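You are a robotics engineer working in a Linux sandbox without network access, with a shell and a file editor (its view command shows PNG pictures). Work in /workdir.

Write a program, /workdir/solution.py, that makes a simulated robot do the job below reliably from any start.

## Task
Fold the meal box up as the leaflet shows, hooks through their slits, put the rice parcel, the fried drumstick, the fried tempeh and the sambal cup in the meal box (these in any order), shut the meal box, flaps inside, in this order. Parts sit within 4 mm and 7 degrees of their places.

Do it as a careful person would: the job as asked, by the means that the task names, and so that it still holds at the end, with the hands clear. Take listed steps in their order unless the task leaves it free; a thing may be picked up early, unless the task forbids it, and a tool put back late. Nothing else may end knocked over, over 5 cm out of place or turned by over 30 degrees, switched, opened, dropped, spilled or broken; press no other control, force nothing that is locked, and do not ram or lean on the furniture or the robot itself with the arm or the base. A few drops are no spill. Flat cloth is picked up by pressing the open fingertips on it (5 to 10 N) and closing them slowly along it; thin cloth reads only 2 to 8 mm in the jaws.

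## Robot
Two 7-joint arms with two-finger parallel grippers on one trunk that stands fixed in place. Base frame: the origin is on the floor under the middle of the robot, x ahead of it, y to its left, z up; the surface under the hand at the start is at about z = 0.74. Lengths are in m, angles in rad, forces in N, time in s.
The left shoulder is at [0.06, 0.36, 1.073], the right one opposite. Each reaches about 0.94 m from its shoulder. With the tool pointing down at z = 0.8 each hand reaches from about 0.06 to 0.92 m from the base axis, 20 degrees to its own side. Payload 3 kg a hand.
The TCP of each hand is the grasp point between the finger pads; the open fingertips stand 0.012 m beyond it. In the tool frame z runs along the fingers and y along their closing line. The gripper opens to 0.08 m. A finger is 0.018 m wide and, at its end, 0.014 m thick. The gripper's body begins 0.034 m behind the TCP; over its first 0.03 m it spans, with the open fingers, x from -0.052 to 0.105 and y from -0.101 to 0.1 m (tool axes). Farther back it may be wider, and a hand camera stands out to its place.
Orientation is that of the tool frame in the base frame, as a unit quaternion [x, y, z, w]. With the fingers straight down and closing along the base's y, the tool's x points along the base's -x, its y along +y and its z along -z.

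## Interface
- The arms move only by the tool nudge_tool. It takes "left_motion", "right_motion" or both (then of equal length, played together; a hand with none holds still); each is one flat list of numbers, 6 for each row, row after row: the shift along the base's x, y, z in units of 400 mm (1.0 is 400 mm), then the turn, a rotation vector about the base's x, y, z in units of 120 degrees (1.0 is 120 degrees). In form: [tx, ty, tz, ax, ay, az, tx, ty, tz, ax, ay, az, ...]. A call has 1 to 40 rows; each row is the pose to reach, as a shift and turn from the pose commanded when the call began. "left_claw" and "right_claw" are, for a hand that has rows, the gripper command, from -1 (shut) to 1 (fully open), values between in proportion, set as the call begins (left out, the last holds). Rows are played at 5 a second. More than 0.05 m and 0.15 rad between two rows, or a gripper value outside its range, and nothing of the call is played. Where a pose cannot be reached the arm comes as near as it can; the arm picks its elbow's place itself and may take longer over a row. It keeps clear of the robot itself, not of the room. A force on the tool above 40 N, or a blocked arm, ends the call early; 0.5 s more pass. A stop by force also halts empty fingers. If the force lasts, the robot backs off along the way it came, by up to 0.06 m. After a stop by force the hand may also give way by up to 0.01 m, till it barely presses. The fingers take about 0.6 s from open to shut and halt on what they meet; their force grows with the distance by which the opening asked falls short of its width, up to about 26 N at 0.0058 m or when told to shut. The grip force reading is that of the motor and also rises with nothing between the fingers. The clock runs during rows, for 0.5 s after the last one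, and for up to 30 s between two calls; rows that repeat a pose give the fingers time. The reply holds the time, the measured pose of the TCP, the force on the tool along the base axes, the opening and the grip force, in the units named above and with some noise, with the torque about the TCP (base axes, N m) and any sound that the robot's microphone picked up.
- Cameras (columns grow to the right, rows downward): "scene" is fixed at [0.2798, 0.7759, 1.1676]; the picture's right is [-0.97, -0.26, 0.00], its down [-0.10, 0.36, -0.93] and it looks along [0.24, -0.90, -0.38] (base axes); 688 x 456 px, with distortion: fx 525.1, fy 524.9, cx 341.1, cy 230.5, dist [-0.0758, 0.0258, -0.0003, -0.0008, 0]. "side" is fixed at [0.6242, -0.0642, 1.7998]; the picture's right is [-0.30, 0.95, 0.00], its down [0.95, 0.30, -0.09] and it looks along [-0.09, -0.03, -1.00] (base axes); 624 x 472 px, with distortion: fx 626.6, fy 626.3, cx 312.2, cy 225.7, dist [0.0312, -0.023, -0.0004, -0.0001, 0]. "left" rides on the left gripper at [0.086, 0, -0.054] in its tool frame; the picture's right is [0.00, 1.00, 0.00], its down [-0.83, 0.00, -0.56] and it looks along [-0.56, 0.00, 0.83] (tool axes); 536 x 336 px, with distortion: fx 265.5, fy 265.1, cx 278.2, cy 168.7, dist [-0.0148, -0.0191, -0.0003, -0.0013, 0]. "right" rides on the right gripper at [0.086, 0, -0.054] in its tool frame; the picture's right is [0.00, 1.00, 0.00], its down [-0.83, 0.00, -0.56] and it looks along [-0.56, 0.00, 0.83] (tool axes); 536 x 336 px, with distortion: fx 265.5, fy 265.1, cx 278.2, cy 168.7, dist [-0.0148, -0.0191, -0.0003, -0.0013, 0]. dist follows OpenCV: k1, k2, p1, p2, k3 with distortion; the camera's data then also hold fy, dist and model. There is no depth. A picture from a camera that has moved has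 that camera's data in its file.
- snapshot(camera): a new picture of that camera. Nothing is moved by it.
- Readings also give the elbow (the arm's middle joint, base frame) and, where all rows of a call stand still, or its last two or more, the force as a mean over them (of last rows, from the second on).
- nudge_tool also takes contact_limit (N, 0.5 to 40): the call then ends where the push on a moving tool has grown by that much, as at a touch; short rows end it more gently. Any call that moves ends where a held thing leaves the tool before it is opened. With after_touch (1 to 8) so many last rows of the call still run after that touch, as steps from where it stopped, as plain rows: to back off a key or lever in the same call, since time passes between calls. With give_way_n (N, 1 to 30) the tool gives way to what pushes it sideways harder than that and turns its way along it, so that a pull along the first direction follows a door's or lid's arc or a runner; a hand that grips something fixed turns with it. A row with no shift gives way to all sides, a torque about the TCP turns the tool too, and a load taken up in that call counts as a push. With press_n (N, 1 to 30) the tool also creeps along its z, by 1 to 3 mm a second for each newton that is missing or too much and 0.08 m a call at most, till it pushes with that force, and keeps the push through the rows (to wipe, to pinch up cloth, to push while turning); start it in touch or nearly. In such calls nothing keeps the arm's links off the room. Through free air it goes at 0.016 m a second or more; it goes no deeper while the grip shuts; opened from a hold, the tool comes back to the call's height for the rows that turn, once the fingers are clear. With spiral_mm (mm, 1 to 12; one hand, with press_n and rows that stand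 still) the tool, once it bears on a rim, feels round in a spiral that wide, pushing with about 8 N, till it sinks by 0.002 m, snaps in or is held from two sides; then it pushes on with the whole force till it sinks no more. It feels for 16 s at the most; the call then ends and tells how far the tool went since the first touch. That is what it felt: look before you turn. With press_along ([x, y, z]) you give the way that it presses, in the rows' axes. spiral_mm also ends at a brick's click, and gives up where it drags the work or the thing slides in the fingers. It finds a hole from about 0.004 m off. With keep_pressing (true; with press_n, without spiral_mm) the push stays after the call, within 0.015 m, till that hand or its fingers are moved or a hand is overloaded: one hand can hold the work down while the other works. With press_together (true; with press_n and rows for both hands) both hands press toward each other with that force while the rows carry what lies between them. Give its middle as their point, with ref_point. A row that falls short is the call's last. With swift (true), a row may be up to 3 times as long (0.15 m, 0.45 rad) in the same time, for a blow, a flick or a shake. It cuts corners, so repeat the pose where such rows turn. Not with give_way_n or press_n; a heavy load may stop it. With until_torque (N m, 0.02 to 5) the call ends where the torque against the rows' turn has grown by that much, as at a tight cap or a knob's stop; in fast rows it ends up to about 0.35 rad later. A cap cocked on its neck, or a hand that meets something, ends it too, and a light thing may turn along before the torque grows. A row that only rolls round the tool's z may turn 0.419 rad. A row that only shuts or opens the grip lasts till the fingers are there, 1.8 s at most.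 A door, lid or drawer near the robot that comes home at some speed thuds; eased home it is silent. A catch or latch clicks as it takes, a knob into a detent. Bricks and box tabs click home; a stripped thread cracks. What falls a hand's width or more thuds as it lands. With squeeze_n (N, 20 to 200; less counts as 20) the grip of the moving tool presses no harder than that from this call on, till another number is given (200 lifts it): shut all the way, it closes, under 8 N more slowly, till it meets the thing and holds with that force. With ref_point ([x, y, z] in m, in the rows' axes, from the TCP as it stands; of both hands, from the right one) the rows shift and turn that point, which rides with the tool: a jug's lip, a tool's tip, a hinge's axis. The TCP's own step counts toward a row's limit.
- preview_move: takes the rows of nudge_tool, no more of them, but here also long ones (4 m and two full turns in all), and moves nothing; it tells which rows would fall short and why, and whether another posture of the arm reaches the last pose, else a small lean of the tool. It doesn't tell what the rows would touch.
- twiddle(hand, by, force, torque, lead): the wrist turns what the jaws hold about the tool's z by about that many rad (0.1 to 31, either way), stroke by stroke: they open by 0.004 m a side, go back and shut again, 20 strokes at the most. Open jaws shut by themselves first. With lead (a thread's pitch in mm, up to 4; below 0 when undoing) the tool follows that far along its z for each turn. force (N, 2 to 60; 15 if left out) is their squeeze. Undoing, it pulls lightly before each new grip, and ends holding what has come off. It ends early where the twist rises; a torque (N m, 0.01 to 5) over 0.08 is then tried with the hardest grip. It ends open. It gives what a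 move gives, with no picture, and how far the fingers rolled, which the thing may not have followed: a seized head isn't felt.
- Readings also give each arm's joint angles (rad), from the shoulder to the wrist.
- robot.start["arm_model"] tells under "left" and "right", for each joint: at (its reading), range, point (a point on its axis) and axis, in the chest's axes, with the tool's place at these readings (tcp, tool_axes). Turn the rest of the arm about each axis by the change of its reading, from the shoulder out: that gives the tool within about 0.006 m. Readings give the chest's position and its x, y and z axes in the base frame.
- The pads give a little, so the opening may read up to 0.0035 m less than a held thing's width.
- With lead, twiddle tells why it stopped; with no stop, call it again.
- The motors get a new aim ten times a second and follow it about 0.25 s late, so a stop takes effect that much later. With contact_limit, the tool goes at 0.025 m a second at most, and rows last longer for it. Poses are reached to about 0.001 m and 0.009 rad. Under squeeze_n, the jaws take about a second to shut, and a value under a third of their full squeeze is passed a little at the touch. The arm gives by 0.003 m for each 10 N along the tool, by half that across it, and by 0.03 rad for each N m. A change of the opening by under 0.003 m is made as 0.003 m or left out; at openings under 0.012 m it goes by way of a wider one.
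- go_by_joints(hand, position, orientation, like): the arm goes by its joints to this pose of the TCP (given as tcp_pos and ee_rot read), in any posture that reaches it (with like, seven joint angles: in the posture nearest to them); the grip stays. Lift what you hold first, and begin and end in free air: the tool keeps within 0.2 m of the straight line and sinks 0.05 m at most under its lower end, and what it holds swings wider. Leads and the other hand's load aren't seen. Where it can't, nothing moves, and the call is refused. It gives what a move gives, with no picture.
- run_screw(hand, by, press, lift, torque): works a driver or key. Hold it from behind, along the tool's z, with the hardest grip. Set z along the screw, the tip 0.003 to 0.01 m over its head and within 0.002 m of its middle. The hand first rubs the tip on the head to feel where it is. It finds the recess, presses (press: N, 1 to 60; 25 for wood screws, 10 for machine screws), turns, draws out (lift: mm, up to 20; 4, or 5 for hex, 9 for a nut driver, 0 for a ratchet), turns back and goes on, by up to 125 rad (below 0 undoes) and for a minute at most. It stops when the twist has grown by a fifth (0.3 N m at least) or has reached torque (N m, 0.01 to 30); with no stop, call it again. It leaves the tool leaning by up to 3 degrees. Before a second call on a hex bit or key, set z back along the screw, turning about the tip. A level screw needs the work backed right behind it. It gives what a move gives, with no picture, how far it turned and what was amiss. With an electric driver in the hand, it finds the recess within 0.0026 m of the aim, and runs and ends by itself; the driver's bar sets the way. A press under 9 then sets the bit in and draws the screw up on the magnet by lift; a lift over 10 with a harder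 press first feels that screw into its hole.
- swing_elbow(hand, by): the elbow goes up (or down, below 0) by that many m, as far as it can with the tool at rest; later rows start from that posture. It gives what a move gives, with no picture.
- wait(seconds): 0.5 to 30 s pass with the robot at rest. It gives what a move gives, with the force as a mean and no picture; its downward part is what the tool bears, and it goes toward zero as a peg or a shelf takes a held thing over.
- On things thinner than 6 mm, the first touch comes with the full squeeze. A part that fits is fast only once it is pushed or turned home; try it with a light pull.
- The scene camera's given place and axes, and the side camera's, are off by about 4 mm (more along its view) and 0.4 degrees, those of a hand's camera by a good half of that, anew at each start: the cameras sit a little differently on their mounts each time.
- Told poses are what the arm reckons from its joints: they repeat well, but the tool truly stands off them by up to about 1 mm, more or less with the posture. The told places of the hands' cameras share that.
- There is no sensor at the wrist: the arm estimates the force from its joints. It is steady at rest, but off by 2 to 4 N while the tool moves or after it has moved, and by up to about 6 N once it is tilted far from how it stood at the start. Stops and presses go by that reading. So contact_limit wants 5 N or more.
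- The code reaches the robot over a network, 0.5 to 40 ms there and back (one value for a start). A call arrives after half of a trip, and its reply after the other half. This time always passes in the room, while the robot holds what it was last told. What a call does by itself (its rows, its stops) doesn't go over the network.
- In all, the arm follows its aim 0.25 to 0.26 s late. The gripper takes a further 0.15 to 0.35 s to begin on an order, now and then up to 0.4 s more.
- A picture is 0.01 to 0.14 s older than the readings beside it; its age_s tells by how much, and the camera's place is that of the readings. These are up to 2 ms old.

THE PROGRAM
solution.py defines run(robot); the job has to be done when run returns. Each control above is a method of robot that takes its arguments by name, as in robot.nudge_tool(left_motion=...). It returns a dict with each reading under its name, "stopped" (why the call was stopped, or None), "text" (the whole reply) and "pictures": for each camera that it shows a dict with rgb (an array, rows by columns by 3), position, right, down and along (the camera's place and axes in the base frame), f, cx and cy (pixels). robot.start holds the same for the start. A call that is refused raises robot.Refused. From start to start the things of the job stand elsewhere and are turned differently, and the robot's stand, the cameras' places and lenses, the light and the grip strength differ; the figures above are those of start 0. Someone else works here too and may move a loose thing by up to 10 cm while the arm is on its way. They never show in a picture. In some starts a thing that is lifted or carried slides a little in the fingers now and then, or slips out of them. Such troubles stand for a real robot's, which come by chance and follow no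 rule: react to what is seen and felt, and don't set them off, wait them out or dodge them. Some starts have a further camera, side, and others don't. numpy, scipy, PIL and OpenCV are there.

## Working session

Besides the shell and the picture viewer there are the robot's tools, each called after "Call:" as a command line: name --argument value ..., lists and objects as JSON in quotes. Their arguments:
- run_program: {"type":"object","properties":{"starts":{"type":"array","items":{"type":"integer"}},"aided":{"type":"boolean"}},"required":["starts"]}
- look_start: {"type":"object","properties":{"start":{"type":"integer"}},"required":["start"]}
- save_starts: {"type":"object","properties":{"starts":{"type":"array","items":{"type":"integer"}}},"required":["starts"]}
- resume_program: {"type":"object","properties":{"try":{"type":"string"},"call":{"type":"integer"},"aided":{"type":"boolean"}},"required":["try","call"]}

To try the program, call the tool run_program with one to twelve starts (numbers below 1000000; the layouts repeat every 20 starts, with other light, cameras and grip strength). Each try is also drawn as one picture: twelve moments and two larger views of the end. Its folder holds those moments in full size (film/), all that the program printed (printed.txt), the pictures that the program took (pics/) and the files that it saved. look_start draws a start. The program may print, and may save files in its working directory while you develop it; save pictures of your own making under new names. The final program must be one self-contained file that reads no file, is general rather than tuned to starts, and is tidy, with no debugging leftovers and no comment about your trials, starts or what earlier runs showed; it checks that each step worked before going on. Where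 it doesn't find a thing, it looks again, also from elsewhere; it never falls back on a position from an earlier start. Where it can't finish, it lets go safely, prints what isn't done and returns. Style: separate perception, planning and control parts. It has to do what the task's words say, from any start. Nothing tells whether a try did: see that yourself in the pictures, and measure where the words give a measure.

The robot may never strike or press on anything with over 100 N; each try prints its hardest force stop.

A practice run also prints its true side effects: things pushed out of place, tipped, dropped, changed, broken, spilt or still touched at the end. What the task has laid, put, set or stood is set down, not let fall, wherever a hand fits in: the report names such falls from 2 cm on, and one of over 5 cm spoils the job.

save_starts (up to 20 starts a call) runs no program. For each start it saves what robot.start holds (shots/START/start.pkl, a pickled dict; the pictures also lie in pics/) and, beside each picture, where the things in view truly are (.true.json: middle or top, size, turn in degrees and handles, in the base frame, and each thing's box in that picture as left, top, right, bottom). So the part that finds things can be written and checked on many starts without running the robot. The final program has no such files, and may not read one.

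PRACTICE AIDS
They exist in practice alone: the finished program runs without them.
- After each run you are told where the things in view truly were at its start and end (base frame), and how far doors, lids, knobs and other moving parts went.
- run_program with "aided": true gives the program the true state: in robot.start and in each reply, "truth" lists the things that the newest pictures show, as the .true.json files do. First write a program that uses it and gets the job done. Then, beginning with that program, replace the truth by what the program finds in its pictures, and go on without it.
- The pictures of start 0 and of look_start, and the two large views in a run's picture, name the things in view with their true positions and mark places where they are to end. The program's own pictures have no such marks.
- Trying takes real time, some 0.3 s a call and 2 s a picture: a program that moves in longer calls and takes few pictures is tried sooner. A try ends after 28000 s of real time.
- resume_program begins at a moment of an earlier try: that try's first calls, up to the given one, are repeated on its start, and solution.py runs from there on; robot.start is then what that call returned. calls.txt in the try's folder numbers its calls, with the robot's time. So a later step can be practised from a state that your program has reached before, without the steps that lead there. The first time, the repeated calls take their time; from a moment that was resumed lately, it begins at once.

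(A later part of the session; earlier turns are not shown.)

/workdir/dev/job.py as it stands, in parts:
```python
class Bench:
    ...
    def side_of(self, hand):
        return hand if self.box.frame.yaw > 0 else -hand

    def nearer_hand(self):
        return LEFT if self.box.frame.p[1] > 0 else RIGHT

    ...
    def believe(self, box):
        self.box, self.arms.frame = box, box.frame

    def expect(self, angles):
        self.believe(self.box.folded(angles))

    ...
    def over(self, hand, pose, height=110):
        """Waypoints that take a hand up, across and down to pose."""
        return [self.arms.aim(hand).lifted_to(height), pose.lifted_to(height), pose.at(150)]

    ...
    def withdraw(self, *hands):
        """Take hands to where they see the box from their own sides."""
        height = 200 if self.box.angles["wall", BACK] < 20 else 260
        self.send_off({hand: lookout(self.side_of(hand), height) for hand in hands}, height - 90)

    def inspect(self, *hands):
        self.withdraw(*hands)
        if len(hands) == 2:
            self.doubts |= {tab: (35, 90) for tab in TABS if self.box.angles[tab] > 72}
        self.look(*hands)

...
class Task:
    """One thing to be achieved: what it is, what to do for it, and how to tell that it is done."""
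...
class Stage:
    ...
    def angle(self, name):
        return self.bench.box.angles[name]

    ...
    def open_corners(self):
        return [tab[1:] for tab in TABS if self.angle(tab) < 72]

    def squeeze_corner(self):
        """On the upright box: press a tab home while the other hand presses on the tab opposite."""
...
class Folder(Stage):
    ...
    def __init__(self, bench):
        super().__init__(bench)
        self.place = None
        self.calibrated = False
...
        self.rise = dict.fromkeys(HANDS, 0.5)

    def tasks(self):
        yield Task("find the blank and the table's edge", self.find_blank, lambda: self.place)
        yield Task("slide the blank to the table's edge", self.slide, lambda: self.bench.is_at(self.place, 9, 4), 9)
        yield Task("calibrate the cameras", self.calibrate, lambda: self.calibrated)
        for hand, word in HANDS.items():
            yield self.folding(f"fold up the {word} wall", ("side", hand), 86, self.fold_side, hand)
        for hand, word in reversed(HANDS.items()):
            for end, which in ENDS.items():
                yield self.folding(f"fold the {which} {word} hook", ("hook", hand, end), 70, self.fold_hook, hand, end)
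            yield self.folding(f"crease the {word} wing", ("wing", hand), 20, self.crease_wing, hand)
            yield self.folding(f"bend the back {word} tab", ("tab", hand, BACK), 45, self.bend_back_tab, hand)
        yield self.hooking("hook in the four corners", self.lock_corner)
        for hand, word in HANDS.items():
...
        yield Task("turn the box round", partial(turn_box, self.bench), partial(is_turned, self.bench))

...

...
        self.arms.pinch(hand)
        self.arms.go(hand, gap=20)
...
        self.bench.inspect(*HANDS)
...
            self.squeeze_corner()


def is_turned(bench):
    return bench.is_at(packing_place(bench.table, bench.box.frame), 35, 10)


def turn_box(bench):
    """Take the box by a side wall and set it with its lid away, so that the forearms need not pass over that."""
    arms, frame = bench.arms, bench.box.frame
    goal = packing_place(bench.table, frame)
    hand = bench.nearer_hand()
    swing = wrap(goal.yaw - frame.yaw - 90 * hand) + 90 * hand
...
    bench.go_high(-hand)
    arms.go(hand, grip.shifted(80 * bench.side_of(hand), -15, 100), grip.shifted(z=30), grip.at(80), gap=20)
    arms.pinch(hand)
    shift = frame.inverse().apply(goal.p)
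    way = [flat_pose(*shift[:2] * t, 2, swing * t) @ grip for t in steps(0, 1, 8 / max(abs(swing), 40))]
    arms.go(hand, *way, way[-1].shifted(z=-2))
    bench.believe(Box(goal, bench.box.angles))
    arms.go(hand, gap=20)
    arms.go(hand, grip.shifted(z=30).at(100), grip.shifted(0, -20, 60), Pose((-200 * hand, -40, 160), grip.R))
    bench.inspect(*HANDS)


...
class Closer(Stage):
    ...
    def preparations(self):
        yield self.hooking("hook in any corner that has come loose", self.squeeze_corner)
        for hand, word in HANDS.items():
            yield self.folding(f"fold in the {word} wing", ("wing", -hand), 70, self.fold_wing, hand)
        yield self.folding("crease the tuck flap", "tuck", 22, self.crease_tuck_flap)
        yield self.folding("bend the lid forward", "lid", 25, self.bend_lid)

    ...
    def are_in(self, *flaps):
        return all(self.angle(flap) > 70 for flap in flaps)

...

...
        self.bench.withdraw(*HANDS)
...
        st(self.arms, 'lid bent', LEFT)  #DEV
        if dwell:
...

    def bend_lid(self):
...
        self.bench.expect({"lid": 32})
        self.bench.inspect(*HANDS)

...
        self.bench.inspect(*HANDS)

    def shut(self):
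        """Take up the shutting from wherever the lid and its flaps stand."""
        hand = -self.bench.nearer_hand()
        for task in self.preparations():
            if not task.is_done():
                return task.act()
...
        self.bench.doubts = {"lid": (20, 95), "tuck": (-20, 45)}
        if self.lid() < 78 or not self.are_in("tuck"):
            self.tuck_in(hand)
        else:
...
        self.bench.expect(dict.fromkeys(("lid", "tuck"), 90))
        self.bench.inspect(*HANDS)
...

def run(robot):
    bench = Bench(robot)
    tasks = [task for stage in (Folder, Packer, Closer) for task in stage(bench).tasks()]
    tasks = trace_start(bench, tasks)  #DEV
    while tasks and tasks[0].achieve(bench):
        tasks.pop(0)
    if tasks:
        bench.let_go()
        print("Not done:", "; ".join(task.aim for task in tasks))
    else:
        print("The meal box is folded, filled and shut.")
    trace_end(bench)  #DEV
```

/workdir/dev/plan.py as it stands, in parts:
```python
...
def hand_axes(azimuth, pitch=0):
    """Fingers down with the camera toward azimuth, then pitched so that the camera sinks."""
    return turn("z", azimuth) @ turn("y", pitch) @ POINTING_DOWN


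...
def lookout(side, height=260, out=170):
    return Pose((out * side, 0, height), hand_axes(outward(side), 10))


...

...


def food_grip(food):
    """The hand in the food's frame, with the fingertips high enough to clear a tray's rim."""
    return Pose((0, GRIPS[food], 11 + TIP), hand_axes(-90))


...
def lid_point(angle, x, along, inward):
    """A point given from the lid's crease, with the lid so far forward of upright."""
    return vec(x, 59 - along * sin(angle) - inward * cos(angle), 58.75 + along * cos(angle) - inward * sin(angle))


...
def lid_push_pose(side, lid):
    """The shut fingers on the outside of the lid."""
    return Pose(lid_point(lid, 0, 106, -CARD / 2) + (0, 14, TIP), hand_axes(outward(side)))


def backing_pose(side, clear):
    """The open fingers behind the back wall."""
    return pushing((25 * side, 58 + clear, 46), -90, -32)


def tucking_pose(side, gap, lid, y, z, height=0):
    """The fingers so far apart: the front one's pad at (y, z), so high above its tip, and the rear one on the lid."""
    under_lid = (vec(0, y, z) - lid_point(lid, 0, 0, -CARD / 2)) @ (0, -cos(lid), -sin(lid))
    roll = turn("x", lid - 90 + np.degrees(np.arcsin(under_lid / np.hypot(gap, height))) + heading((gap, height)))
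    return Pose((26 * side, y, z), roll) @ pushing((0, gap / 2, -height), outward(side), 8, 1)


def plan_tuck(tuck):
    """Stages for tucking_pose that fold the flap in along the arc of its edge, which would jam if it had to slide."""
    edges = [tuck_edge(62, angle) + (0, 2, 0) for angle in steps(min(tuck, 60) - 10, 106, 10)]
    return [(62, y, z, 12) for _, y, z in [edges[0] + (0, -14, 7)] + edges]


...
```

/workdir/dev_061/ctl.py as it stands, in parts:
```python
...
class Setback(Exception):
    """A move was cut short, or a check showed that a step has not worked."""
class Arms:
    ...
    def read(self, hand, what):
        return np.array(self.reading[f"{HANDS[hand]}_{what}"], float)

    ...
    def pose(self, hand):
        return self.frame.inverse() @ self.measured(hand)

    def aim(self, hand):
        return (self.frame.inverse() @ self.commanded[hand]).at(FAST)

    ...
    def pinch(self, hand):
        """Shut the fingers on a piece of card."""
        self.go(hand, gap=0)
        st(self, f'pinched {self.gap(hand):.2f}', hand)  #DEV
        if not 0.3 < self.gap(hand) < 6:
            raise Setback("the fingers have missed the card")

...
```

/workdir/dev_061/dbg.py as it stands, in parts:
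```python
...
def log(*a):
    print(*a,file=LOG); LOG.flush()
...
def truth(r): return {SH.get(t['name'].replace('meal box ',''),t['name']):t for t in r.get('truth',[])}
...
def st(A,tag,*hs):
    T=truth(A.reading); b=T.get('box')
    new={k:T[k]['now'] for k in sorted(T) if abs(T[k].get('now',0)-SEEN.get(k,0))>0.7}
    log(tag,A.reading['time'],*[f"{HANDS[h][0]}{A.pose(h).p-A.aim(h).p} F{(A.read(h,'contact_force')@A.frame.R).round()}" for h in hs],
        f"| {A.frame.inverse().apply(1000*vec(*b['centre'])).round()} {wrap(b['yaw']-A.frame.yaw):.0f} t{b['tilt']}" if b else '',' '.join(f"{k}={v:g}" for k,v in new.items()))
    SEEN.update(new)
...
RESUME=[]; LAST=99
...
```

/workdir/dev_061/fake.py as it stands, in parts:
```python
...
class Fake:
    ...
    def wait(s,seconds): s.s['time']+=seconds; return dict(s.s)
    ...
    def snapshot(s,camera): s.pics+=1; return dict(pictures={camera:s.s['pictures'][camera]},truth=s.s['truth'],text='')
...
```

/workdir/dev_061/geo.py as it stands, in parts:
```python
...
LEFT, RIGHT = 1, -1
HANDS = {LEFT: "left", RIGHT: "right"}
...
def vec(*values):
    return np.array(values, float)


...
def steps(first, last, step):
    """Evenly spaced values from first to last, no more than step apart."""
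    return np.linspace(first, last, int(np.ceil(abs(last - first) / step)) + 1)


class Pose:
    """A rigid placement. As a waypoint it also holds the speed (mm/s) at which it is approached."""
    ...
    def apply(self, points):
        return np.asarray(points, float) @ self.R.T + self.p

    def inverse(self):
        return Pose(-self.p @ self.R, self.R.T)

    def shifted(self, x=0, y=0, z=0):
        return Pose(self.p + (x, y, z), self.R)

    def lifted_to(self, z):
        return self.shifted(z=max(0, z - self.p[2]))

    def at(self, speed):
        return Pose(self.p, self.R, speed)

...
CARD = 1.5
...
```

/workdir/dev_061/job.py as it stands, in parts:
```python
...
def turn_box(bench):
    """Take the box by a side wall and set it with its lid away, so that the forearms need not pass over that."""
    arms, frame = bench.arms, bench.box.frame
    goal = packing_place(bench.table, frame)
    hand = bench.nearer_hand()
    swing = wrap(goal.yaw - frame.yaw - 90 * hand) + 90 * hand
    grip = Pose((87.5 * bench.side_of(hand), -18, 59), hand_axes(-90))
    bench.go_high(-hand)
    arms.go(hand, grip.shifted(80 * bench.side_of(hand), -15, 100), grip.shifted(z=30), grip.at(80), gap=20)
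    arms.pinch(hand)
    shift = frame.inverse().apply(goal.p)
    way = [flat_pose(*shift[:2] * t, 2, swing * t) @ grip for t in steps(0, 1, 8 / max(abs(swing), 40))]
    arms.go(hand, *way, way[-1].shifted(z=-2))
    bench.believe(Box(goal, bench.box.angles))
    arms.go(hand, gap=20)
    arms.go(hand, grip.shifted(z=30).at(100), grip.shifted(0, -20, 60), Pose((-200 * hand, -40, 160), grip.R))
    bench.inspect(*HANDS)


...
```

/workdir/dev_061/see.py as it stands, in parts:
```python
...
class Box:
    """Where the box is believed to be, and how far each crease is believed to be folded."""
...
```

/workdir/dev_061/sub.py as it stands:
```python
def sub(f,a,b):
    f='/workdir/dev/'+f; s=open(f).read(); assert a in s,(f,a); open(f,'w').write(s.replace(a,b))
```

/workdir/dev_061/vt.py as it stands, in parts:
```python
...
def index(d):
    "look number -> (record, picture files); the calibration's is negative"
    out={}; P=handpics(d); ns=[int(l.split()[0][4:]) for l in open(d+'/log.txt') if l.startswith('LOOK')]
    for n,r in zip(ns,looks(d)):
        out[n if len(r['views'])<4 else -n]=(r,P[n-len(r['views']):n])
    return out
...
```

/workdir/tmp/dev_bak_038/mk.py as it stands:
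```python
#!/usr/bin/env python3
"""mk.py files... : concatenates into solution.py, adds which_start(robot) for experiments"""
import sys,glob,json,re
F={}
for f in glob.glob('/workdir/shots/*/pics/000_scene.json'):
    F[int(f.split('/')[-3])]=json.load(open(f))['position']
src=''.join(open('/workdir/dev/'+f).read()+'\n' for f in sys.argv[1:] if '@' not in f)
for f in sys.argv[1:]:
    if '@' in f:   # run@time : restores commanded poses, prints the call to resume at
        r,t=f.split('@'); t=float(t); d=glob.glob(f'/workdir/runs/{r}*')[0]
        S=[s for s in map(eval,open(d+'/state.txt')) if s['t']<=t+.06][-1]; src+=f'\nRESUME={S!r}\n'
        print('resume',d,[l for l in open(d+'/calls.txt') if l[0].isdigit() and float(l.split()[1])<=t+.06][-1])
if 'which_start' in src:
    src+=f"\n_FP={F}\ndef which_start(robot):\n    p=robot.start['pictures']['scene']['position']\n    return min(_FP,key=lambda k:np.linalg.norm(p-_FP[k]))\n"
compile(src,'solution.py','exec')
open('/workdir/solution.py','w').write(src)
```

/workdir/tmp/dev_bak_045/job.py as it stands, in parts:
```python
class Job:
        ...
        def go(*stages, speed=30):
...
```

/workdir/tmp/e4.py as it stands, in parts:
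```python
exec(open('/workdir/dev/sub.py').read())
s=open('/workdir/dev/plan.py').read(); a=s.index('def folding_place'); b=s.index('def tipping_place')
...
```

```bash
cd /workdir && cp -r dev dev_061
cat > tmp/e1.py <<'E'
exec(open('/workdir/dev/sub.py').read())
sub('plan.py','''    return [(62, y, z, 12) for _, y, z in [edges[0] + (0, -14, 7)] + edges]
''','''    return [(62, y, z, 12) for _, y, z in [edges[0] + (0, -14, 7)] + edges]


def lowering_pose(side, gap, lid):
    """The rear finger where plan_tuck left it on the lid, and the front one just over the front wall."""
    _, rear_y, rear_z = lid_point(lid, 0, 54.5, -CARD / 2)
    z = np.interp(lid, (70, 75, 80, 90), (66, 63, 62, 60))
    return tucking_pose(side, gap, lid, rear_y - np.sqrt(gap ** 2 - (rear_z - z) ** 2), z)
''')
sub('plan.py','''def food_grip(food):''','''def side_grip_pose(side, y):
    """The jaws on a side wall of the upright box."""
    return Pose((88 * side, y, 59), hand_axes(-90))


def food_grip(food):''')
sub('job.py','''        self.calibrated = False
''','''        self.calibrated = False
        self.squared = {}
''')
sub('job.py','''        yield Task("turn the box round"''','''        for hand, word in HANDS.items():
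            yield Task(f"square the {word} wall", partial(self.square_wall, hand), partial(self.squared.get, hand))
        yield Task("turn the box round"''')
sub('job.py','''

def is_turned(bench):''','''
    def square_wall(self, hand):
        """Pinch a side wall and a tab together, as a wall that leans in leaves no room for the lid's wing."""
        grip = side_grip_pose(hand, -42)
        way = [grip.shifted(80 * hand, z=100), grip.shifted(z=30)]
        self.arms.go(hand, *way, grip.at(60), gap=20)
        self.arms.pinch(hand)
        self.arms.go(hand, gap=20)
        self.arms.go(hand, *reversed(way))
        self.bench.inspect(*HANDS)
        st(self.arms, 'squared ' + ' '.join(f"{k}={TR[k]['now']}" for k in ('RW', 'LW', 'FRT', 'FLT', 'BRT', 'BLT') if k in TR))  #DEV
        self.squared[hand] = not self.open_corners()
        if not self.squared[hand]:
            self.squeeze_corner()


def is_turned(bench):''')
sub('job.py','''    grip = Pose((87.5 * bench.side_of(hand), -18, 59), hand_axes(-90))
''','''    grip = side_grip_pose(bench.side_of(hand), -18)
''')
s=open('/workdir/dev/job.py').read()
a=s.index('    def bend_lid(self):'); b=s.index('\n\ndef run(robot)')
s=s[:a]+'''    def push_lid(self, last, dwell=0):
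        """Push the lid down to the last angle with the shut fingers, and let it spring back."""
        way = [lid_push_pose(-LEFT, lid).at(70 if lid < 70 else 15) for lid in steps(self.lid() - 6, last, 7)]
        self.bench.withdraw(*HANDS)
        self.bench.doubts = {"lid": (0, last - 15), "tuck": (15, last - 5)}
        self.arms.go(LEFT, way[0].lifted_to(240), *way, gap=0)
        st(self.arms, 'lid bent', LEFT)  #DEV
        if dwell:
            self.arms.wait(dwell)
            st(self.arms, 'dwelt', LEFT)  #DEV
        back = [lid_push_pose(-LEFT, lid).at(100) for lid in steps(last, last - 44, 7)]
        self.arms.go(LEFT, *back, back[-1].shifted(z=65), lookout(-LEFT))

    def bend_lid(self):
        """Crease the lid so far forward that a hand fits in behind the box."""
        self.push_lid(66)
        self.bench.expect({"lid": 32})
        self.bench.inspect(*HANDS)

    def ease_tuck_flap(self):
        """Lever the flap open over the front wall, as one that has set square has no spring to hold the lid."""
        self.push_lid(92, dwell=1)
        self.bench.expect({"tuck": 55})
        self.bench.inspect(*HANDS)

    def shut(self):
        """Take up the shutting from wherever the lid and its flaps stand."""
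        hand = -self.bench.nearer_hand()
        for task in self.preparations():
            if not task.is_done():
                return task.act()
        if self.lid() < 72 and self.angle("tuck") > 75:
            return self.ease_tuck_flap()
        self.bench.doubts = {"lid": (20, 95), "tuck": (-20, 45)}
        if self.lid() < 78 or not self.are_in("tuck"):
            self.tuck_in(hand)
        else:
            self.arms.go(hand, *self.bench.over(hand, lowering_pose(-hand, 73, self.lid() - 8), 165), gap=73)
        self.lower_lid(hand, 73, (85, 88, 90.3), speed=10)
        self.bench.expect(dict.fromkeys(("lid", "tuck"), 90))
        self.bench.inspect(*HANDS)

    def lower_lid(self, hand, gap, angles, speed=20):
        self.arms.go(hand, *[lowering_pose(-hand, gap, lid).at(speed) for lid in angles], gap=gap)
        st(self.arms, f'tuck {angles[-1]} {self.arms.gap(hand):.1f}', hand)  #DEV

    def steer(self, hand, way):
        self.arms.go(hand, *way, gap=56)
        st(self.arms, 'steered', hand)  #DEV
        if np.linalg.norm(self.arms.pose(hand).p - self.arms.aim(hand).p) > 7:
            raise Setback("a flap has jammed")

    def tuck_in(self, hand):
        """The front finger steers the flap in as the rear one lowers the lid; the other hand backs the box."""
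        behind = backing_pose(hand, 14)
        round_box = [behind.shifted(190 * hand, 0, 130), behind.shifted(150 * hand, 0, 40)]
        arc = [tucking_pose(-hand, 56, *stage).at(30) for stage in plan_tuck(self.angle("tuck"))]
        way = [arc[0].shifted(*lid_point(lid, 0, 98, 0) - lid_point(62, 0, 98, 0)).at(70)
               for lid in steps(min(self.lid(), 62) - 10, 62, 7)]
        self.steer(hand, self.bench.over(hand, way[0], 225) + way)
        self.arms.go(-hand, *round_box, behind, backing_pose(hand, 0).at(30), gap=80)
        st(self.arms, 'backed', -hand)  #DEV
        self.steer(hand, arc)
        # The fingers open step by step, or the lid would wedge between them as it comes level.
        for gap, angles in (56, [70]), (59, [70, 75, 78, 80]), (63, [80, 84]), (73, [84]):
            self.lower_lid(hand, gap, angles)
        self.arms.go(-hand, behind.at(60), *reversed(round_box))
'''+s[b:]
open('/workdir/dev/job.py','w').write(s)
E
cat dev/sub.py; python3 tmp/e1.py; grep -n "def steps" -A6 dev/geo.py
cat > dev/x12.py <<'E'
ts0=trace_start
def trace_start(B,tasks):
    RESUME[0]['n']=len(tasks)-1
    t=ts0(B,tasks); t[-1].tries=TRIES
    B.believe(Box(B.box.frame@Pose((0,DY,0)),B.box.angles))
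    return t
E
python3 dev/mk.py && python3 dev/fake.py 10 | tail -2; python3 dev/mk.py x12.py 061_start183@24 TRIES=1 DY=0
```

```text
def sub(f,a,b):
    f='/workdir/dev/'+f; s=open(f).read(); assert a in s,(f,a); open(f,'w').write(s.replace(a,b))
46:def steps(first, last, step):
47-    """Evenly spaced values from first to last, no more than step apart."""
48-    return np.linspace(first, last, int(np.ceil(abs(last - first) / step)) + 1)
49-
50-
51-class Pose:
52-    """A rigid placement. As a waypoint it also holds the speed (mm/s) at which it is approached."""
The meal box is folded, filled and shut.
calls 268 pics 103 time 617.1
resume /workdir/runs/061_start183 487 791.8 s wait
```

Call:
resume_program --try "061_start183" --call 489 --aided true

```text
start 183: the program ran to its end; ended at 828 s after 17 calls; force stops 0; side effects: none; picture: runs/063_start183/film.png
truly, at the start (base frame, m): meal box middle [0.523, 0.017, 0.741], turned 129.0 degrees; rice parcel middle [0.605, -0.369, 0.76], turned 109.0 degrees; meal box inside top [0.523, 0.017, 0.741], turned 129.0 degrees; fried drumstick middle [0.521, 0.34, 0.759], turned 165.0 degrees; fried tempeh middle [0.538, 0.431, 0.753], turned 151.0 degrees; sambal cup middle [0.692, -0.333, 0.757], turned 113.0 degrees; meal box front right corner tab middle [0.521, 0.156, 0.741], turned to 0.0 degrees (shut 90.0, open 0.0); yellow tray middle [0.517, 0.369, 0.746], turned 157.0 degrees; meal box front wall middle [0.59, 0.072, 0.741], turned to -0.0 degrees (shut 90.0, open 0.0); pink tray middle [0.642, -0.354, 0.746], turned 113.0 degrees; meal box right wall middle [0.449, 0.109, 0.741], turned to 0.0 degrees (shut 90.0, open 0.0); meal box back left hook middle [0.548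, -0.136, 0.741], turned to 0.0 degrees (shut 90.0, open 0.0); meal box left wall middle [0.596, -0.074, 0.741], turned to 0.0 degrees (shut 90.0, open 0.0); meal box back left corner tab middle [0.525, -0.121, 0.741], turned to 0.0 degrees (shut 90.0, open 0.0); meal box front left hook middle [0.667, -0.04, 0.741], turned to 0.0 degrees (shut 90.0, open 0.0); meal box front left corner tab middle [0.657, -0.014, 0.741], turned to 0.0 degrees (shut 90.0, open 0.0)
truly, at the end (base frame, m): meal box middle [0.44, -0.005, 0.741], turned -89.0 degrees; rice parcel middle [0.456, -0.055, 0.757], turned 94.0 degrees; meal box left lid wing middle [0.439, 0.081, 0.789], turned to 92.7 degrees (shut 90.0, open 0.0); meal box right lid wing middle [0.442, -0.09, 0.789], turned to 92.8 degrees (shut 90.0, open 0.0); meal box left wall middle [0.438, 0.084, 0.77], turned to 90.0 degrees (shut 90.0, open 0.0); meal box right wall middle [0.442, -0.093, 0.77], turned to 90.4 degrees (shut 90.0, open 0.0); meal box back left corner tab middle [0.477, 0.086, 0.768], turned to 90.2 degrees (shut 90.0, open 0.0); meal box back right corner tab middle [0.481, -0.094, 0.768], turned to 90.3 degrees (shut 90.0, open 0.0); meal box front right corner tab middle [0.402, -0.096, 0.768], turned to 89.7 degrees (shut 90.0, open 0.0); meal box front left corner tab middle [0.398, 0.085, 0.768], turned to 89.8 degrees (shut 90.0, open 0.0); meal box back right hook middle [0.46, -0.089, 0.758], turned to 92.1 degrees (shut 90.0, open 0.0); meal box lid middle [0.44, -0.005, 0.799], turned to 89.0 degrees (shut 90.0, open 0.0); meal box tuck flap middle [0.383, -0.006, 0.786], turned to 90.0 degrees (shut 90.0, open 0.0); meal box back wall middle [0.498, -0.003, 0.769], turned to 90.3 degrees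 (shut 90.0, open 0.0); meal box front wall middle [0.381, -0.006, 0.769], turned to 89.5 degrees (shut 90.0, open 0.0); yellow tray middle [0.517, 0.369, 0.746], turned 157.0 degrees
truly, parts that move: meal box front right corner tab turns from 90 (shut) to 0 (open) degrees: 0 at the start, 0 to 89.9 on the way, 89.7 at the end; meal box front wall turns from 90 (shut) to 0 (open) degrees: -0 at the start, -0 to 89.8 on the way, 89.5 at the end; meal box right wall turns from 90 (shut) to 0 (open) degrees: 0 at the start, 0 to 90.4 on the way, 90.4 at the end; meal box back left hook turns from 90 (shut) to 0 (open) degrees: 0 at the start, 0 to 92.1 on the way, 92 at the end; meal box left wall turns from 90 (shut) to 0 (open) degrees: 0 at the start, 0 to 90 on the way, 90 at the end; meal box back left corner tab turns from 90 (shut) to 0 (open) degrees: 0 at the start, 0 to 90.3 on the way, 90.2 at the end; meal box front left hook turns from 90 (shut) to 0 (open) degrees: 0 at the start, 0 to 0 on the way, 0 at the end; meal box front left corner tab turns from 90 (shut) to 0 (open) degrees: 0 at the start, 0 to 90 on the way, 89.8 at the end
The meal box is folded, filled and shut.
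```

```bash
cd /workdir; cut -c1-150 runs/063_start183/log.txt
```

```text
== 26 shut the lid with its flaps inside 792.9
steered 796.8 l[-0.1 -0.1 -0.1] F[-2. -2.  0.] | [-1.  1.  1.] 0 t0 BLH=92.1 BW=90.2 FLT=90 FRT=89.9 FW=89.8 LID=61.4 LW=90 LWG=92.7 RWG=92.8 TF=33.6
backed 802.1 r[-0.2 -0.8  0.3] F[-2.  0. -0.] | [-1. -2.  1.] -1 t0 BRH=92.2 BRT=90.3 LID=60.2 RW=90.4
steered 806.0 l[-0.3  0.2  0.8] F[-1. -1.  3.] | [-1. -3.  1.] 0 t0 BW=89.3 LID=58.8 TF=112.4
tuck 70 56.5 807.9 l[-0.3  0.   0.5] F[-0. -0.  2.] | [-1. -6.  1.] 0 t0 LID=66.2 TF=121
tuck 80 60.0 809.2 l[-0.1 -0.   3.6] F[-4. -2.  6.] | [-1. -8.  1.] 0 t0 BW=90.5 LID=70.7 TF=131.7
tuck 84 64.3 810.6 l[-0.2  0.7  5.3] F[-1. -3.  9.] | [-1. -8.  1.] 0 t0 LID=72.8 TF=122.2
tuck 84 73.3 811.5 l[-0.2 -0.   0.4] F[-2.  0.  1.] | [ 0. -8.  1.] 0 t0 LID=80.7 TF=95.2
tuck 90.3 73.3 814.9 l[0.2 0.1 0.4] F[-1. -0.  1.] | [ 0. -8.  1.] 0 t0 BLT=90.2 LID=88.9 TF=90.1
LOOK2 819.4 lr [438.9  -4.9] -88.7 a0.70 err[-0.1 -1.1] 0.2 LID=91/89 TF=90/90 BRT=86/90 FRT=88/90 BLT=87/90 FLT=88/90
end 819.4 | [0. 1. 1.] -0 t0 
end+30 827.6 | [0. 1. 1.] -0 t0 
END 827.6 LID=89 TF=90 RW=90.4 RWG=92.8 BW=90.3 BRT=90.3 BRH=92.1 FRT=89.7 LW=90 LWG=92.7 FW=89.5 BLT=90.2 BLH=92 FLT=89.8
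```

```bash
cd /workdir
cat > dev/x13.py <<'E'
st0=st
NP=[0]
def st(A,tag,*hs):
    st0(A,tag,*hs)
    if tag.startswith(('tuck','steered')):
        T=truth(A.reading); h=hs[0]; P=A.pose(h); g=A.gap(h)
        log('     ',*[f"{k}{A.frame.inverse().apply(1000*vec(*T[k]['centre']))[1:]}" for k in('LID','TF','FW') if k in T],'tips',*[P.apply((9,s*g/2,12))[1:] for s in(1,-1)],'tq',A.read(h,'torque')@A.frame.R*100)
        if PICS:
            for c in (HANDS[h],'scene'):
                cv2.imwrite(f's{NP[0]}{c[0]}.png',A.robot.snapshot(camera=c)['pictures'][c]['rgb'][...,::-1])
            NP[0]+=1
E
python3 dev/mk.py x12.py x13.py 061_start183@24 TRIES=1 DY=0 PICS=1
```

```text
resume /workdir/runs/061_start183 487 791.8 s wait
```

Call:
resume_program --try "061_start183" --call 489 --aided true

```text
start 183: the program ran to its end; ended at 825 s after 31 calls; force stops 0; side effects: none; picture: runs/064_start183/film.png
truly, at the start (base frame, m): meal box middle [0.523, 0.017, 0.741], turned 129.0 degrees; rice parcel middle [0.605, -0.369, 0.76], turned 109.0 degrees; meal box inside top [0.523, 0.017, 0.741], turned 129.0 degrees; fried drumstick middle [0.521, 0.34, 0.759], turned 165.0 degrees; fried tempeh middle [0.538, 0.431, 0.753], turned 151.0 degrees; sambal cup middle [0.692, -0.333, 0.757], turned 113.0 degrees; meal box front right corner tab middle [0.521, 0.156, 0.741], turned to 0.0 degrees (shut 90.0, open 0.0); yellow tray middle [0.517, 0.369, 0.746], turned 157.0 degrees; meal box front wall middle [0.59, 0.072, 0.741], turned to -0.0 degrees (shut 90.0, open 0.0); pink tray middle [0.642, -0.354, 0.746], turned 113.0 degrees; meal box right wall middle [0.449, 0.109, 0.741], turned to 0.0 degrees (shut 90.0, open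 0.0); meal box back left hook middle [0.548, -0.136, 0.741], turned to 0.0 degrees (shut 90.0, open 0.0); meal box left wall middle [0.596, -0.074, 0.741], turned to 0.0 degrees (shut 90.0, open 0.0); meal box back left corner tab middle [0.525, -0.121, 0.741], turned to 0.0 degrees (shut 90.0, open 0.0); meal box front left hook middle [0.667, -0.04, 0.741], turned to 0.0 degrees (shut 90.0, open 0.0); meal box front left corner tab middle [0.657, -0.014, 0.741], turned to 0.0 degrees (shut 90.0, open 0.0)
truly, at the end (base frame, m): meal box middle [0.444, -0.004, 0.741], turned -89.0 degrees; rice parcel middle [0.46, -0.055, 0.757], turned 94.0 degrees; meal box left lid wing middle [0.445, 0.081, 0.789], turned to 92.7 degrees (shut 90.0, open 0.0); meal box right lid wing middle [0.447, -0.09, 0.789], turned to 92.8 degrees (shut 90.0, open 0.0); meal box left wall middle [0.443, 0.084, 0.77], turned to 90.0 degrees (shut 90.0, open 0.0); meal box right wall middle [0.445, -0.092, 0.77], turned to 90.4 degrees (shut 90.0, open 0.0); meal box back left corner tab middle [0.483, 0.086, 0.768], turned to 90.2 degrees (shut 90.0, open 0.0); meal box back right corner tab middle [0.485, -0.094, 0.768], turned to 90.3 degrees (shut 90.0, open 0.0); meal box front right corner tab middle [0.406, -0.095, 0.768], turned to 89.7 degrees (shut 90.0, open 0.0); meal box front left corner tab middle [0.404, 0.085, 0.768], turned to 89.8 degrees (shut 90.0, open 0.0); meal box back right hook middle [0.464, -0.089, 0.759], turned to 92.1 degrees (shut 90.0, open 0.0); meal box lid middle [0.446, -0.004, 0.799], turned to 89.9 degrees (shut 90.0, open 0.0); meal box tuck flap middle [0.388, -0.005, 0.786], turned to 88.0 degrees (shut 90.0, open 0.0); meal box back wall middle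 [0.503, -0.004, 0.769], turned to 89.3 degrees (shut 90.0, open 0.0); meal box front wall middle [0.386, -0.005, 0.769], turned to 89.5 degrees (shut 90.0, open 0.0); yellow tray middle [0.517, 0.369, 0.746], turned 157.0 degrees
truly, parts that move: meal box front right corner tab turns from 90 (shut) to 0 (open) degrees: 0 at the start, 0 to 89.9 on the way, 89.7 at the end; meal box front wall turns from 90 (shut) to 0 (open) degrees: -0 at the start, -0 to 89.8 on the way, 89.5 at the end; meal box right wall turns from 90 (shut) to 0 (open) degrees: 0 at the start, 0 to 90.4 on the way, 90.4 at the end; meal box back left hook turns from 90 (shut) to 0 (open) degrees: 0 at the start, 0 to 92.1 on the way, 92 at the end; meal box left wall turns from 90 (shut) to 0 (open) degrees: 0 at the start, 0 to 90 on the way, 90 at the end; meal box back left corner tab turns from 90 (shut) to 0 (open) degrees: 0 at the start, 0 to 90.3 on the way, 90.2 at the end; meal box front left hook turns from 90 (shut) to 0 (open) degrees: 0 at the start, 0 to 0 on the way, 0 at the end; meal box front left corner tab turns from 90 (shut) to 0 (open) degrees: 0 at the start, 0 to 90 on the way, 89.8 at the end
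The meal box is folded, filled and shut.
```

```bash
cd /workdir; cut -c1-150 runs/064_start183/log.txt; python3 - <<'E'
import cv2,numpy as np
d='/workdir/runs/064_start183/'
ims=[cv2.resize(cv2.imread(d+f's{i}l.png')[60:300,130:430],None,fx=1.5,fy=1.5,interpolation=cv2.INTER_CUBIC) for i in range(1,7)]
m=np.vstack([np.hstack(ims[:3]),np.hstack(ims[3:])]); m=(255*(m/255.)**0.6).astype(np.uint8)
cv2.imwrite('/workdir/tmp/a.png',m)
E
```

```text
== 26 shut the lid with its flaps inside 792.9
steered 796.8 l[-0.1 -0.1 -0.1] F[-2. -2.  0.] | [-1.  1.  1.] 0 t0 BLH=92.1 BW=90.2 FLT=90 FRT=89.9 FW=89.8 LID=61.4 LW=90 LWG=92.7 RWG=92.8 TF=33.6
      LID[ 8.6 85. ] TF[-55.4 112. ] FW[-57.4  29. ] tips [-26.9 105.4] [-83.1 109.4] tq [ 17.8 -20.2  28. ]
backed 802.2 r[ 0.2 -0.8 -0.1] F[-3.  0. -1.] | [-1. -2.  1.] 0 t0 BRH=92.2 BRT=90.3 LID=60.1 RW=90.4
steered 805.3 l[ 0.  -0.4  2.1] F[ 1. -2.  4.] | [-1. -1.  1.] -1 t0 BW=89.3 LID=58.7 TF=108.3
      LID[ 8.6 89. ] TF[-43.4 106. ] FW[-60.4  29. ] tips [11.3 87.3] [-43.9  75.2] tq [ 15.8 -15.2  13. ]
tuck 70 56.1 806.8 l[-0.5  0.1  1. ] F[ 1. -1.  2.] | [-1. -3.  1.] -1 t0 LID=66.9 TF=118
      LID[ 2.6 81. ] TF[-48.4  91. ] FW[-62.4  29. ] tips [ 8.3 79.2] [-46.5  66.9] tq [ 25.8 -16.3  11. ]
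tuck 80 60.0 808.1 l[-0.3  0.3  2.3] F[ 0. -2.  3.] | [-1. -3.  1.] -1 t0 LID=75.8 TF=111.9
      LID[ 0.6 73. ] TF[-53.4  74. ] FW[-61.4  29. ] tips [ 6.3 71.6] [-53.2  63.9] tq [26.9 -8.3 15. ]
tuck 84 63.4 809.6 l[-0.3 -0.3  0.2] F[-2. -2.  2.] | [-1. -3.  1.] -1 t0 LID=82.9 TF=99.4
      LID[-1.4 66. ] TF[-57.4  60. ] FW[-61.4  29. ] tips [ 4.8 65.4] [-58.5  61.4] tq [ 13.7 -32.1   4. ]
tuck 84 73.3 810.6 l[-0.3  0.6  0.9] F[-1.  0.  2.] | [-1. -4.  1.] 0 t0 TF=92.8
      LID[-1.4 66. ] TF[-59.4  61. ] FW[-62.4  29. ] tips [ 5.6 66.1] [-67.6  62. ] tq [-5.1 -7.9 10. ]
tuck 90.3 73.3 814.1 l[-0.7 -0.3  0.7] F[-1. -0.  1.] | [-1. -4.  1.] 0 t0 BLT=90.3 LID=89.9 TF=88
      LID[-2.4 59. ] TF[-60.4  46. ] FW[-62.4  29. ] tips [ 4.4 59.9] [-68.9  60.6] tq [  6.7 -27.1  17. ]
LOOK2 818.7 lr [444.6  -4.2] -89.1 a0.71 err[0.2 0.6] 0.3 LID=91/90 TF=90/88 BRT=86/90 FRT=88/90 BLT=88/90 FLT=88/90
end 818.7 | [-0. -1.  1.] 0 t0 
end+30 825.2 | [-0. -1.  1.] 0 t0 
END 825.2 LID=89.9 TF=88 RW=90.4 RWG=92.8 BW=89.3 BRT=90.3 BRH=92.1 FRT=89.7 LW=90 LWG=92.7 FW=89.5 BLT=90.2 BLH=92 FLT=89.8
```

View /workdir/tmp/a.png

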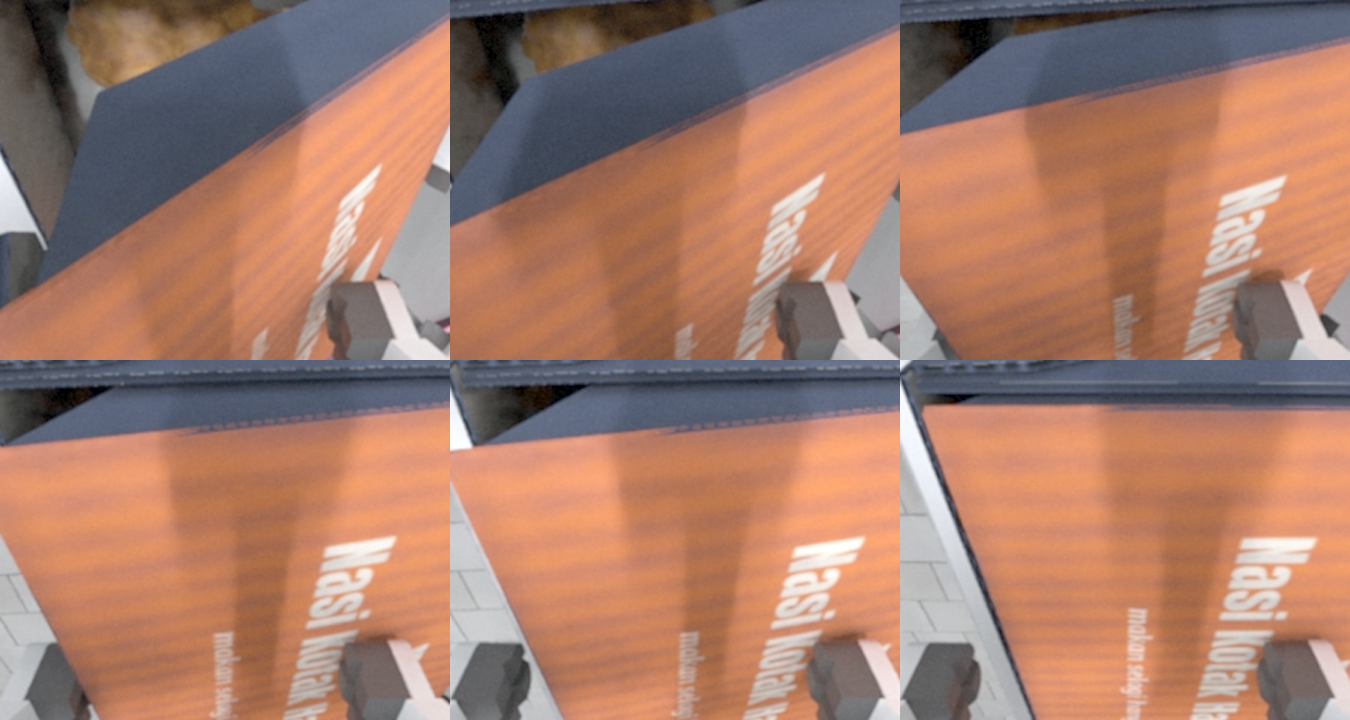

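```bash
cd /workdir
cat > tmp/e2.py <<'E'
exec(open('/workdir/dev/sub.py').read())
sub('plan.py','np.interp(lid, (70, 75, 80, 90), (66, 63, 62, 60))','np.interp(lid, (62, 70, 75, 80, 90), (73.5, 66, 63, 61.5, 60))')
sub('job.py','(56, [70]), (59, [70, 75, 78, 80]), (63, [80, 84]), (73, [84])','(56, [65]), (60, [66, 70, 75, 78, 80]), (64, [80, 84]), (73, [84])')
E
python3 tmp/e2.py; cat >> dev/x12.py <<'E'
bp0=backing_pose
def backing_pose(side,clear): return bp0(side,clear+DB)
E
python3 dev/mk.py x12.py 061_start183@24 TRIES=1 DY=0 DB=-1
```

```text
resume /workdir/runs/061_start183 487 791.8 s wait
```

Call:
resume_program --try "061_start183" --call 489 --aided true

```text
start 183: the program ran to its end; ended at 827 s after 17 calls; force stops 0; side effects: none; picture: runs/065_start183/film.png
truly, at the start (base frame, m): meal box middle [0.523, 0.017, 0.741], turned 129.0 degrees; rice parcel middle [0.605, -0.369, 0.76], turned 109.0 degrees; meal box inside top [0.523, 0.017, 0.741], turned 129.0 degrees; fried drumstick middle [0.521, 0.34, 0.759], turned 165.0 degrees; fried tempeh middle [0.538, 0.431, 0.753], turned 151.0 degrees; sambal cup middle [0.692, -0.333, 0.757], turned 113.0 degrees; meal box front right corner tab middle [0.521, 0.156, 0.741], turned to 0.0 degrees (shut 90.0, open 0.0); yellow tray middle [0.517, 0.369, 0.746], turned 157.0 degrees; meal box front wall middle [0.59, 0.072, 0.741], turned to -0.0 degrees (shut 90.0, open 0.0); pink tray middle [0.642, -0.354, 0.746], turned 113.0 degrees; meal box right wall middle [0.449, 0.109, 0.741], turned to 0.0 degrees (shut 90.0, open 0.0); meal box back left hook middle [0.548, -0.136, 0.741], turned to 0.0 degrees (shut 90.0, open 0.0); meal box left wall middle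 [0.596, -0.074, 0.741], turned to 0.0 degrees (shut 90.0, open 0.0); meal box back left corner tab middle [0.525, -0.121, 0.741], turned to 0.0 degrees (shut 90.0, open 0.0); meal box front left hook middle [0.667, -0.04, 0.741], turned to 0.0 degrees (shut 90.0, open 0.0); meal box front left corner tab middle [0.657, -0.014, 0.741], turned to 0.0 degrees (shut 90.0, open 0.0)
truly, at the end (base frame, m): meal box middle [0.429, -0.005, 0.741], turned -88.0 degrees; rice parcel middle [0.445, -0.055, 0.757], turned 95.0 degrees; fried drumstick middle [0.432, 0.047, 0.756], turned 81.0 degrees; fried tempeh middle [0.457, -0.006, 0.75], turned -179.0 degrees; sambal cup middle [0.404, -0.016, 0.754], turned 99.0 degrees; meal box right lid wing middle [0.447, -0.09, 0.838], turned to 92.8 degrees (shut 90.0, open 0.0); meal box left lid wing middle [0.442, 0.081, 0.838], turned to 92.7 degrees (shut 90.0, open 0.0); meal box tuck flap middle [0.404, -0.006, 0.888], turned to 58.3 degrees (shut 90.0, open 0.0); meal box lid middle [0.452, -0.004, 0.844], turned to 36.7 degrees (shut 90.0, open 0.0); meal box right wall middle [0.432, -0.093, 0.77], turned to 90.4 degrees (shut 90.0, open 0.0); meal box left wall middle [0.426, 0.083, 0.77], turned to 90.0 degrees (shut 90.0, open 0.0); meal box back right corner tab middle [0.471, -0.094, 0.768], turned to 90.3 degrees (shut 90.0, open 0.0); meal box back left corner tab middle [0.466, 0.086, 0.768], turned to 90.2 degrees (shut 90.0, open 0.0); meal box front right corner tab middle [0.392, -0.096, 0.768], turned to 89.7 degrees (shut 90.0, open 0.0); meal box front left corner tab middle [0.387, 0.084, 0.768], turned to 89.8 degrees (shut 90.0, open 0.0); meal box back right hook middle [0.45, -0.089, 0.758], turned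 to 92.1 degrees (shut 90.0, open 0.0)
truly, parts that move: meal box front right corner tab turns from 90 (shut) to 0 (open) degrees: 0 at the start, 0 to 89.9 on the way, 89.7 at the end; meal box front wall turns from 90 (shut) to 0 (open) degrees: -0 at the start, -0 to 89.8 on the way, 89.6 at the end; meal box right wall turns from 90 (shut) to 0 (open) degrees: 0 at the start, 0 to 90.4 on the way, 90.4 at the end; meal box back left hook turns from 90 (shut) to 0 (open) degrees: 0 at the start, 0 to 92.1 on the way, 92 at the end; meal box left wall turns from 90 (shut) to 0 (open) degrees: 0 at the start, 0 to 90 on the way, 90 at the end; meal box back left corner tab turns from 90 (shut) to 0 (open) degrees: 0 at the start, 0 to 90.3 on the way, 90.2 at the end; meal box front left hook turns from 90 (shut) to 0 (open) degrees: 0 at the start, 0 to 0 on the way, 0 at the end; meal box front left corner tab turns from 90 (shut) to 0 (open) degrees: 0 at the start, 0 to 90 on the way, 89.8 at the end
Not done: shut the lid with its flaps inside
```

```bash
cd /workdir && cut -c1-120 runs/065_start183/log.txt | sed -n 3,10p; python3 dev/mk.py x12.py 061_start183@24 TRIES=1 DY=0 DB=4.5
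```

```text
backed 802.1 r[-0.3 -0.3  0.2] F[-2.  1. -0.] | [-1. -2.  1.] -1 t0 BRH=92.2 BRT=90.3 LID=60.1 RW=90.4
steered 805.2 l[-0.2  0.4  1.8] F[ 3. -2.  2.] | [-1. -3.  1.] -1 t0 BW=88.9 LID=59.2 TF=113.1
tuck 65 55.4 806.0 l[-0.4  0.1  1.5] F[-0. -2.  2.] | [-1. -3.  1.] -1 t0 LID=62.1 TF=114.9
tuck 80 63.3 807.5 l[ 0.4  3.1 10.8] F[-5.  3. 17.] | [ 0. -5.  1.] -1 t0 TF=64.2
tuck 84 68.5 809.0 l[ 0.4  4.4 12.8] F[-6.  1. 23.] | [ 1. -5.  1.] 0 t0 BW=90.6 LID=60.8 TF=73
tuck 84 76.6 810.4 l[0.4 4.1 9.2] F[-3.  7. 16.] | [ 1. -6.  1.] 0 t0 LID=64.9 TF=63.7
tuck 90.3 77.1 814.6 l[ 0.7  4.  15. ] F[-8. -1. 28.] | [ 2. -6.  1.] 0 t0 BLT=90.2 LID=63.2 TF=62.2
LOOK2 819.2 lr [427.9  -5.4] -88.4 a0.62 err[ 0.4 -1.1] -0.2 LID=37/37 TF=60/58 BRT=87/90 FRT=88/90 BLT=88/90 FLT=88/90
resume /workdir/runs/061_start183 487 791.8 s wait
```

Call:
resume_program --try "061_start183" --call 489 --aided true

```text
start 183: the program ran to its end; ended at 825 s after 17 calls; force stops 0; side effects: none; picture: runs/066_start183/film.png
truly, at the start (base frame, m): meal box middle [0.523, 0.017, 0.741], turned 129.0 degrees; rice parcel middle [0.605, -0.369, 0.76], turned 109.0 degrees; meal box inside top [0.523, 0.017, 0.741], turned 129.0 degrees; fried drumstick middle [0.521, 0.34, 0.759], turned 165.0 degrees; fried tempeh middle [0.538, 0.431, 0.753], turned 151.0 degrees; sambal cup middle [0.692, -0.333, 0.757], turned 113.0 degrees; meal box front right corner tab middle [0.521, 0.156, 0.741], turned to 0.0 degrees (shut 90.0, open 0.0); yellow tray middle [0.517, 0.369, 0.746], turned 157.0 degrees; meal box front wall middle [0.59, 0.072, 0.741], turned to -0.0 degrees (shut 90.0, open 0.0); pink tray middle [0.642, -0.354, 0.746], turned 113.0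 degrees; meal box right wall middle [0.449, 0.109, 0.741], turned to 0.0 degrees (shut 90.0, open 0.0); meal box back left hook middle [0.548, -0.136, 0.741], turned to 0.0 degrees (shut 90.0, open 0.0); meal box left wall middle [0.596, -0.074, 0.741], turned to 0.0 degrees (shut 90.0, open 0.0); meal box back left corner tab middle [0.525, -0.121, 0.741], turned to 0.0 degrees (shut 90.0, open 0.0); meal box front left hook middle [0.667, -0.04, 0.741], turned to 0.0 degrees (shut 90.0, open 0.0); meal box front left corner tab middle [0.657, -0.014, 0.741], turned to 0.0 degrees (shut 90.0, open 0.0)
truly, at the end (base frame, m): meal box middle [0.449, -0.004, 0.741], turned -90.0 degrees; rice parcel middle [0.465, -0.055, 0.757], turned 94.0 degrees; meal box right lid wing middle [0.452, -0.089, 0.789], turned to 92.8 degrees (shut 90.0, open 0.0); meal box left lid wing middle [0.451, 0.081, 0.789], turned to 92.7 degrees (shut 90.0, open 0.0); meal box right wall middle [0.45, -0.092, 0.77], turned to 90.4 degrees (shut 90.0, open 0.0); meal box left wall middle [0.449, 0.084, 0.77], turned to 90.0 degrees (shut 90.0, open 0.0); meal box front right corner tab middle [0.41, -0.094, 0.768], turned to 89.8 degrees (shut 90.0, open 0.0); meal box front left corner tab middle [0.409, 0.086, 0.768], turned to 89.9 degrees (shut 90.0, open 0.0); meal box back right corner tab middle [0.49, -0.094, 0.768], turned to 90.3 degrees (shut 90.0, open 0.0); meal box back left corner tab middle [0.489, 0.087, 0.768], turned to 90.3 degrees (shut 90.0, open 0.0); meal box back right hook middle [0.469, -0.089, 0.759], turned to 92.1 degrees (shut 90.0, open 0.0); meal box lid middle [0.451, -0.004, 0.799], turned to 90.3 degrees (shut 90.0, open 0.0); meal box tuck flap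 middle [0.393, -0.004, 0.785], turned to 87.5 degrees (shut 90.0, open 0.0); meal box front wall middle [0.391, -0.004, 0.769], turned to 89.5 degrees (shut 90.0, open 0.0); meal box back wall middle [0.508, -0.003, 0.769], turned to 89.3 degrees (shut 90.0, open 0.0); yellow tray middle [0.517, 0.369, 0.746], turned 157.0 degrees
truly, parts that move: meal box front right corner tab turns from 90 (shut) to 0 (open) degrees: 0 at the start, 0 to 89.9 on the way, 89.8 at the end; meal box front wall turns from 90 (shut) to 0 (open) degrees: -0 at the start, -0 to 89.8 on the way, 89.5 at the end; meal box right wall turns from 90 (shut) to 0 (open) degrees: 0 at the start, 0 to 90.4 on the way, 90.4 at the end; meal box back left hook turns from 90 (shut) to 0 (open) degrees: 0 at the start, 0 to 92.1 on the way, 92 at the end; meal box left wall turns from 90 (shut) to 0 (open) degrees: 0 at the start, 0 to 90 on the way, 90 at the end; meal box back left corner tab turns from 90 (shut) to 0 (open) degrees: 0 at the start, 0 to 90.3 on the way, 90.3 at the end; meal box front left hook turns from 90 (shut) to 0 (open) degrees: 0 at the start, 0 to 0 on the way, 0 at the end; meal box front left corner tab turns from 90 (shut) to 0 (open) degrees: 0 at the start, 0 to 90 on the way, 89.9 at the end
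The meal box is folded, filled and shut.
```

```bash
cd /workdir && cut -c1-120 runs/066_start183/log.txt | sed -n 3,10p
```

```text
backed 802.1 r[ 0.  -0.3  0.7] F[-2.  0. -1.] | [-1.  1.  1.] 0 t0 BRH=92.2 BRT=90.3 RW=90.4
steered 806.0 l[-0.5 -0.3  0.5] F[-2.  1.  2.] | [-1.  1.  1.] -1 t0 BW=89.4 TF=108.6
tuck 65 56.5 806.7 l[-0.5  0.2  1.3] F[-2. -0.  2.] | [-1.  1.  1.] -1 t0 LID=63.8
tuck 80 59.8 808.2 l[-0.2 -0.2  0.8] F[-1. -0.  0.] | [-1.  2.  1.] -1 t0 LID=79.1 TF=98.3
tuck 84 63.9 809.1 l[-0.5 -0.6  0.4] F[-2. -0.  1.] | [-1.  2.  1.] -1 t0 LID=83.9 TF=92.1
tuck 84 72.9 810.5 l[-0.2  0.5  0.4] F[-1. -1. -0.] | [-1.  1.  1.] -1 t0 
tuck 90.3 72.9 814.0 l[-0.6  0.   0.3] F[-1. -1.  0.] | [-1.  1.  1.] -1 t0 BLT=90.3 LID=90.3 TF=87.6
LOOK2 818.6 lr [449.7  -4. ] -89.2 a0.71 err[0.  0.7] 0.3 LID=91/90 TF=89/88 BRT=86/90 FRT=87/90 BLT=88/90 FLT=87/90
```

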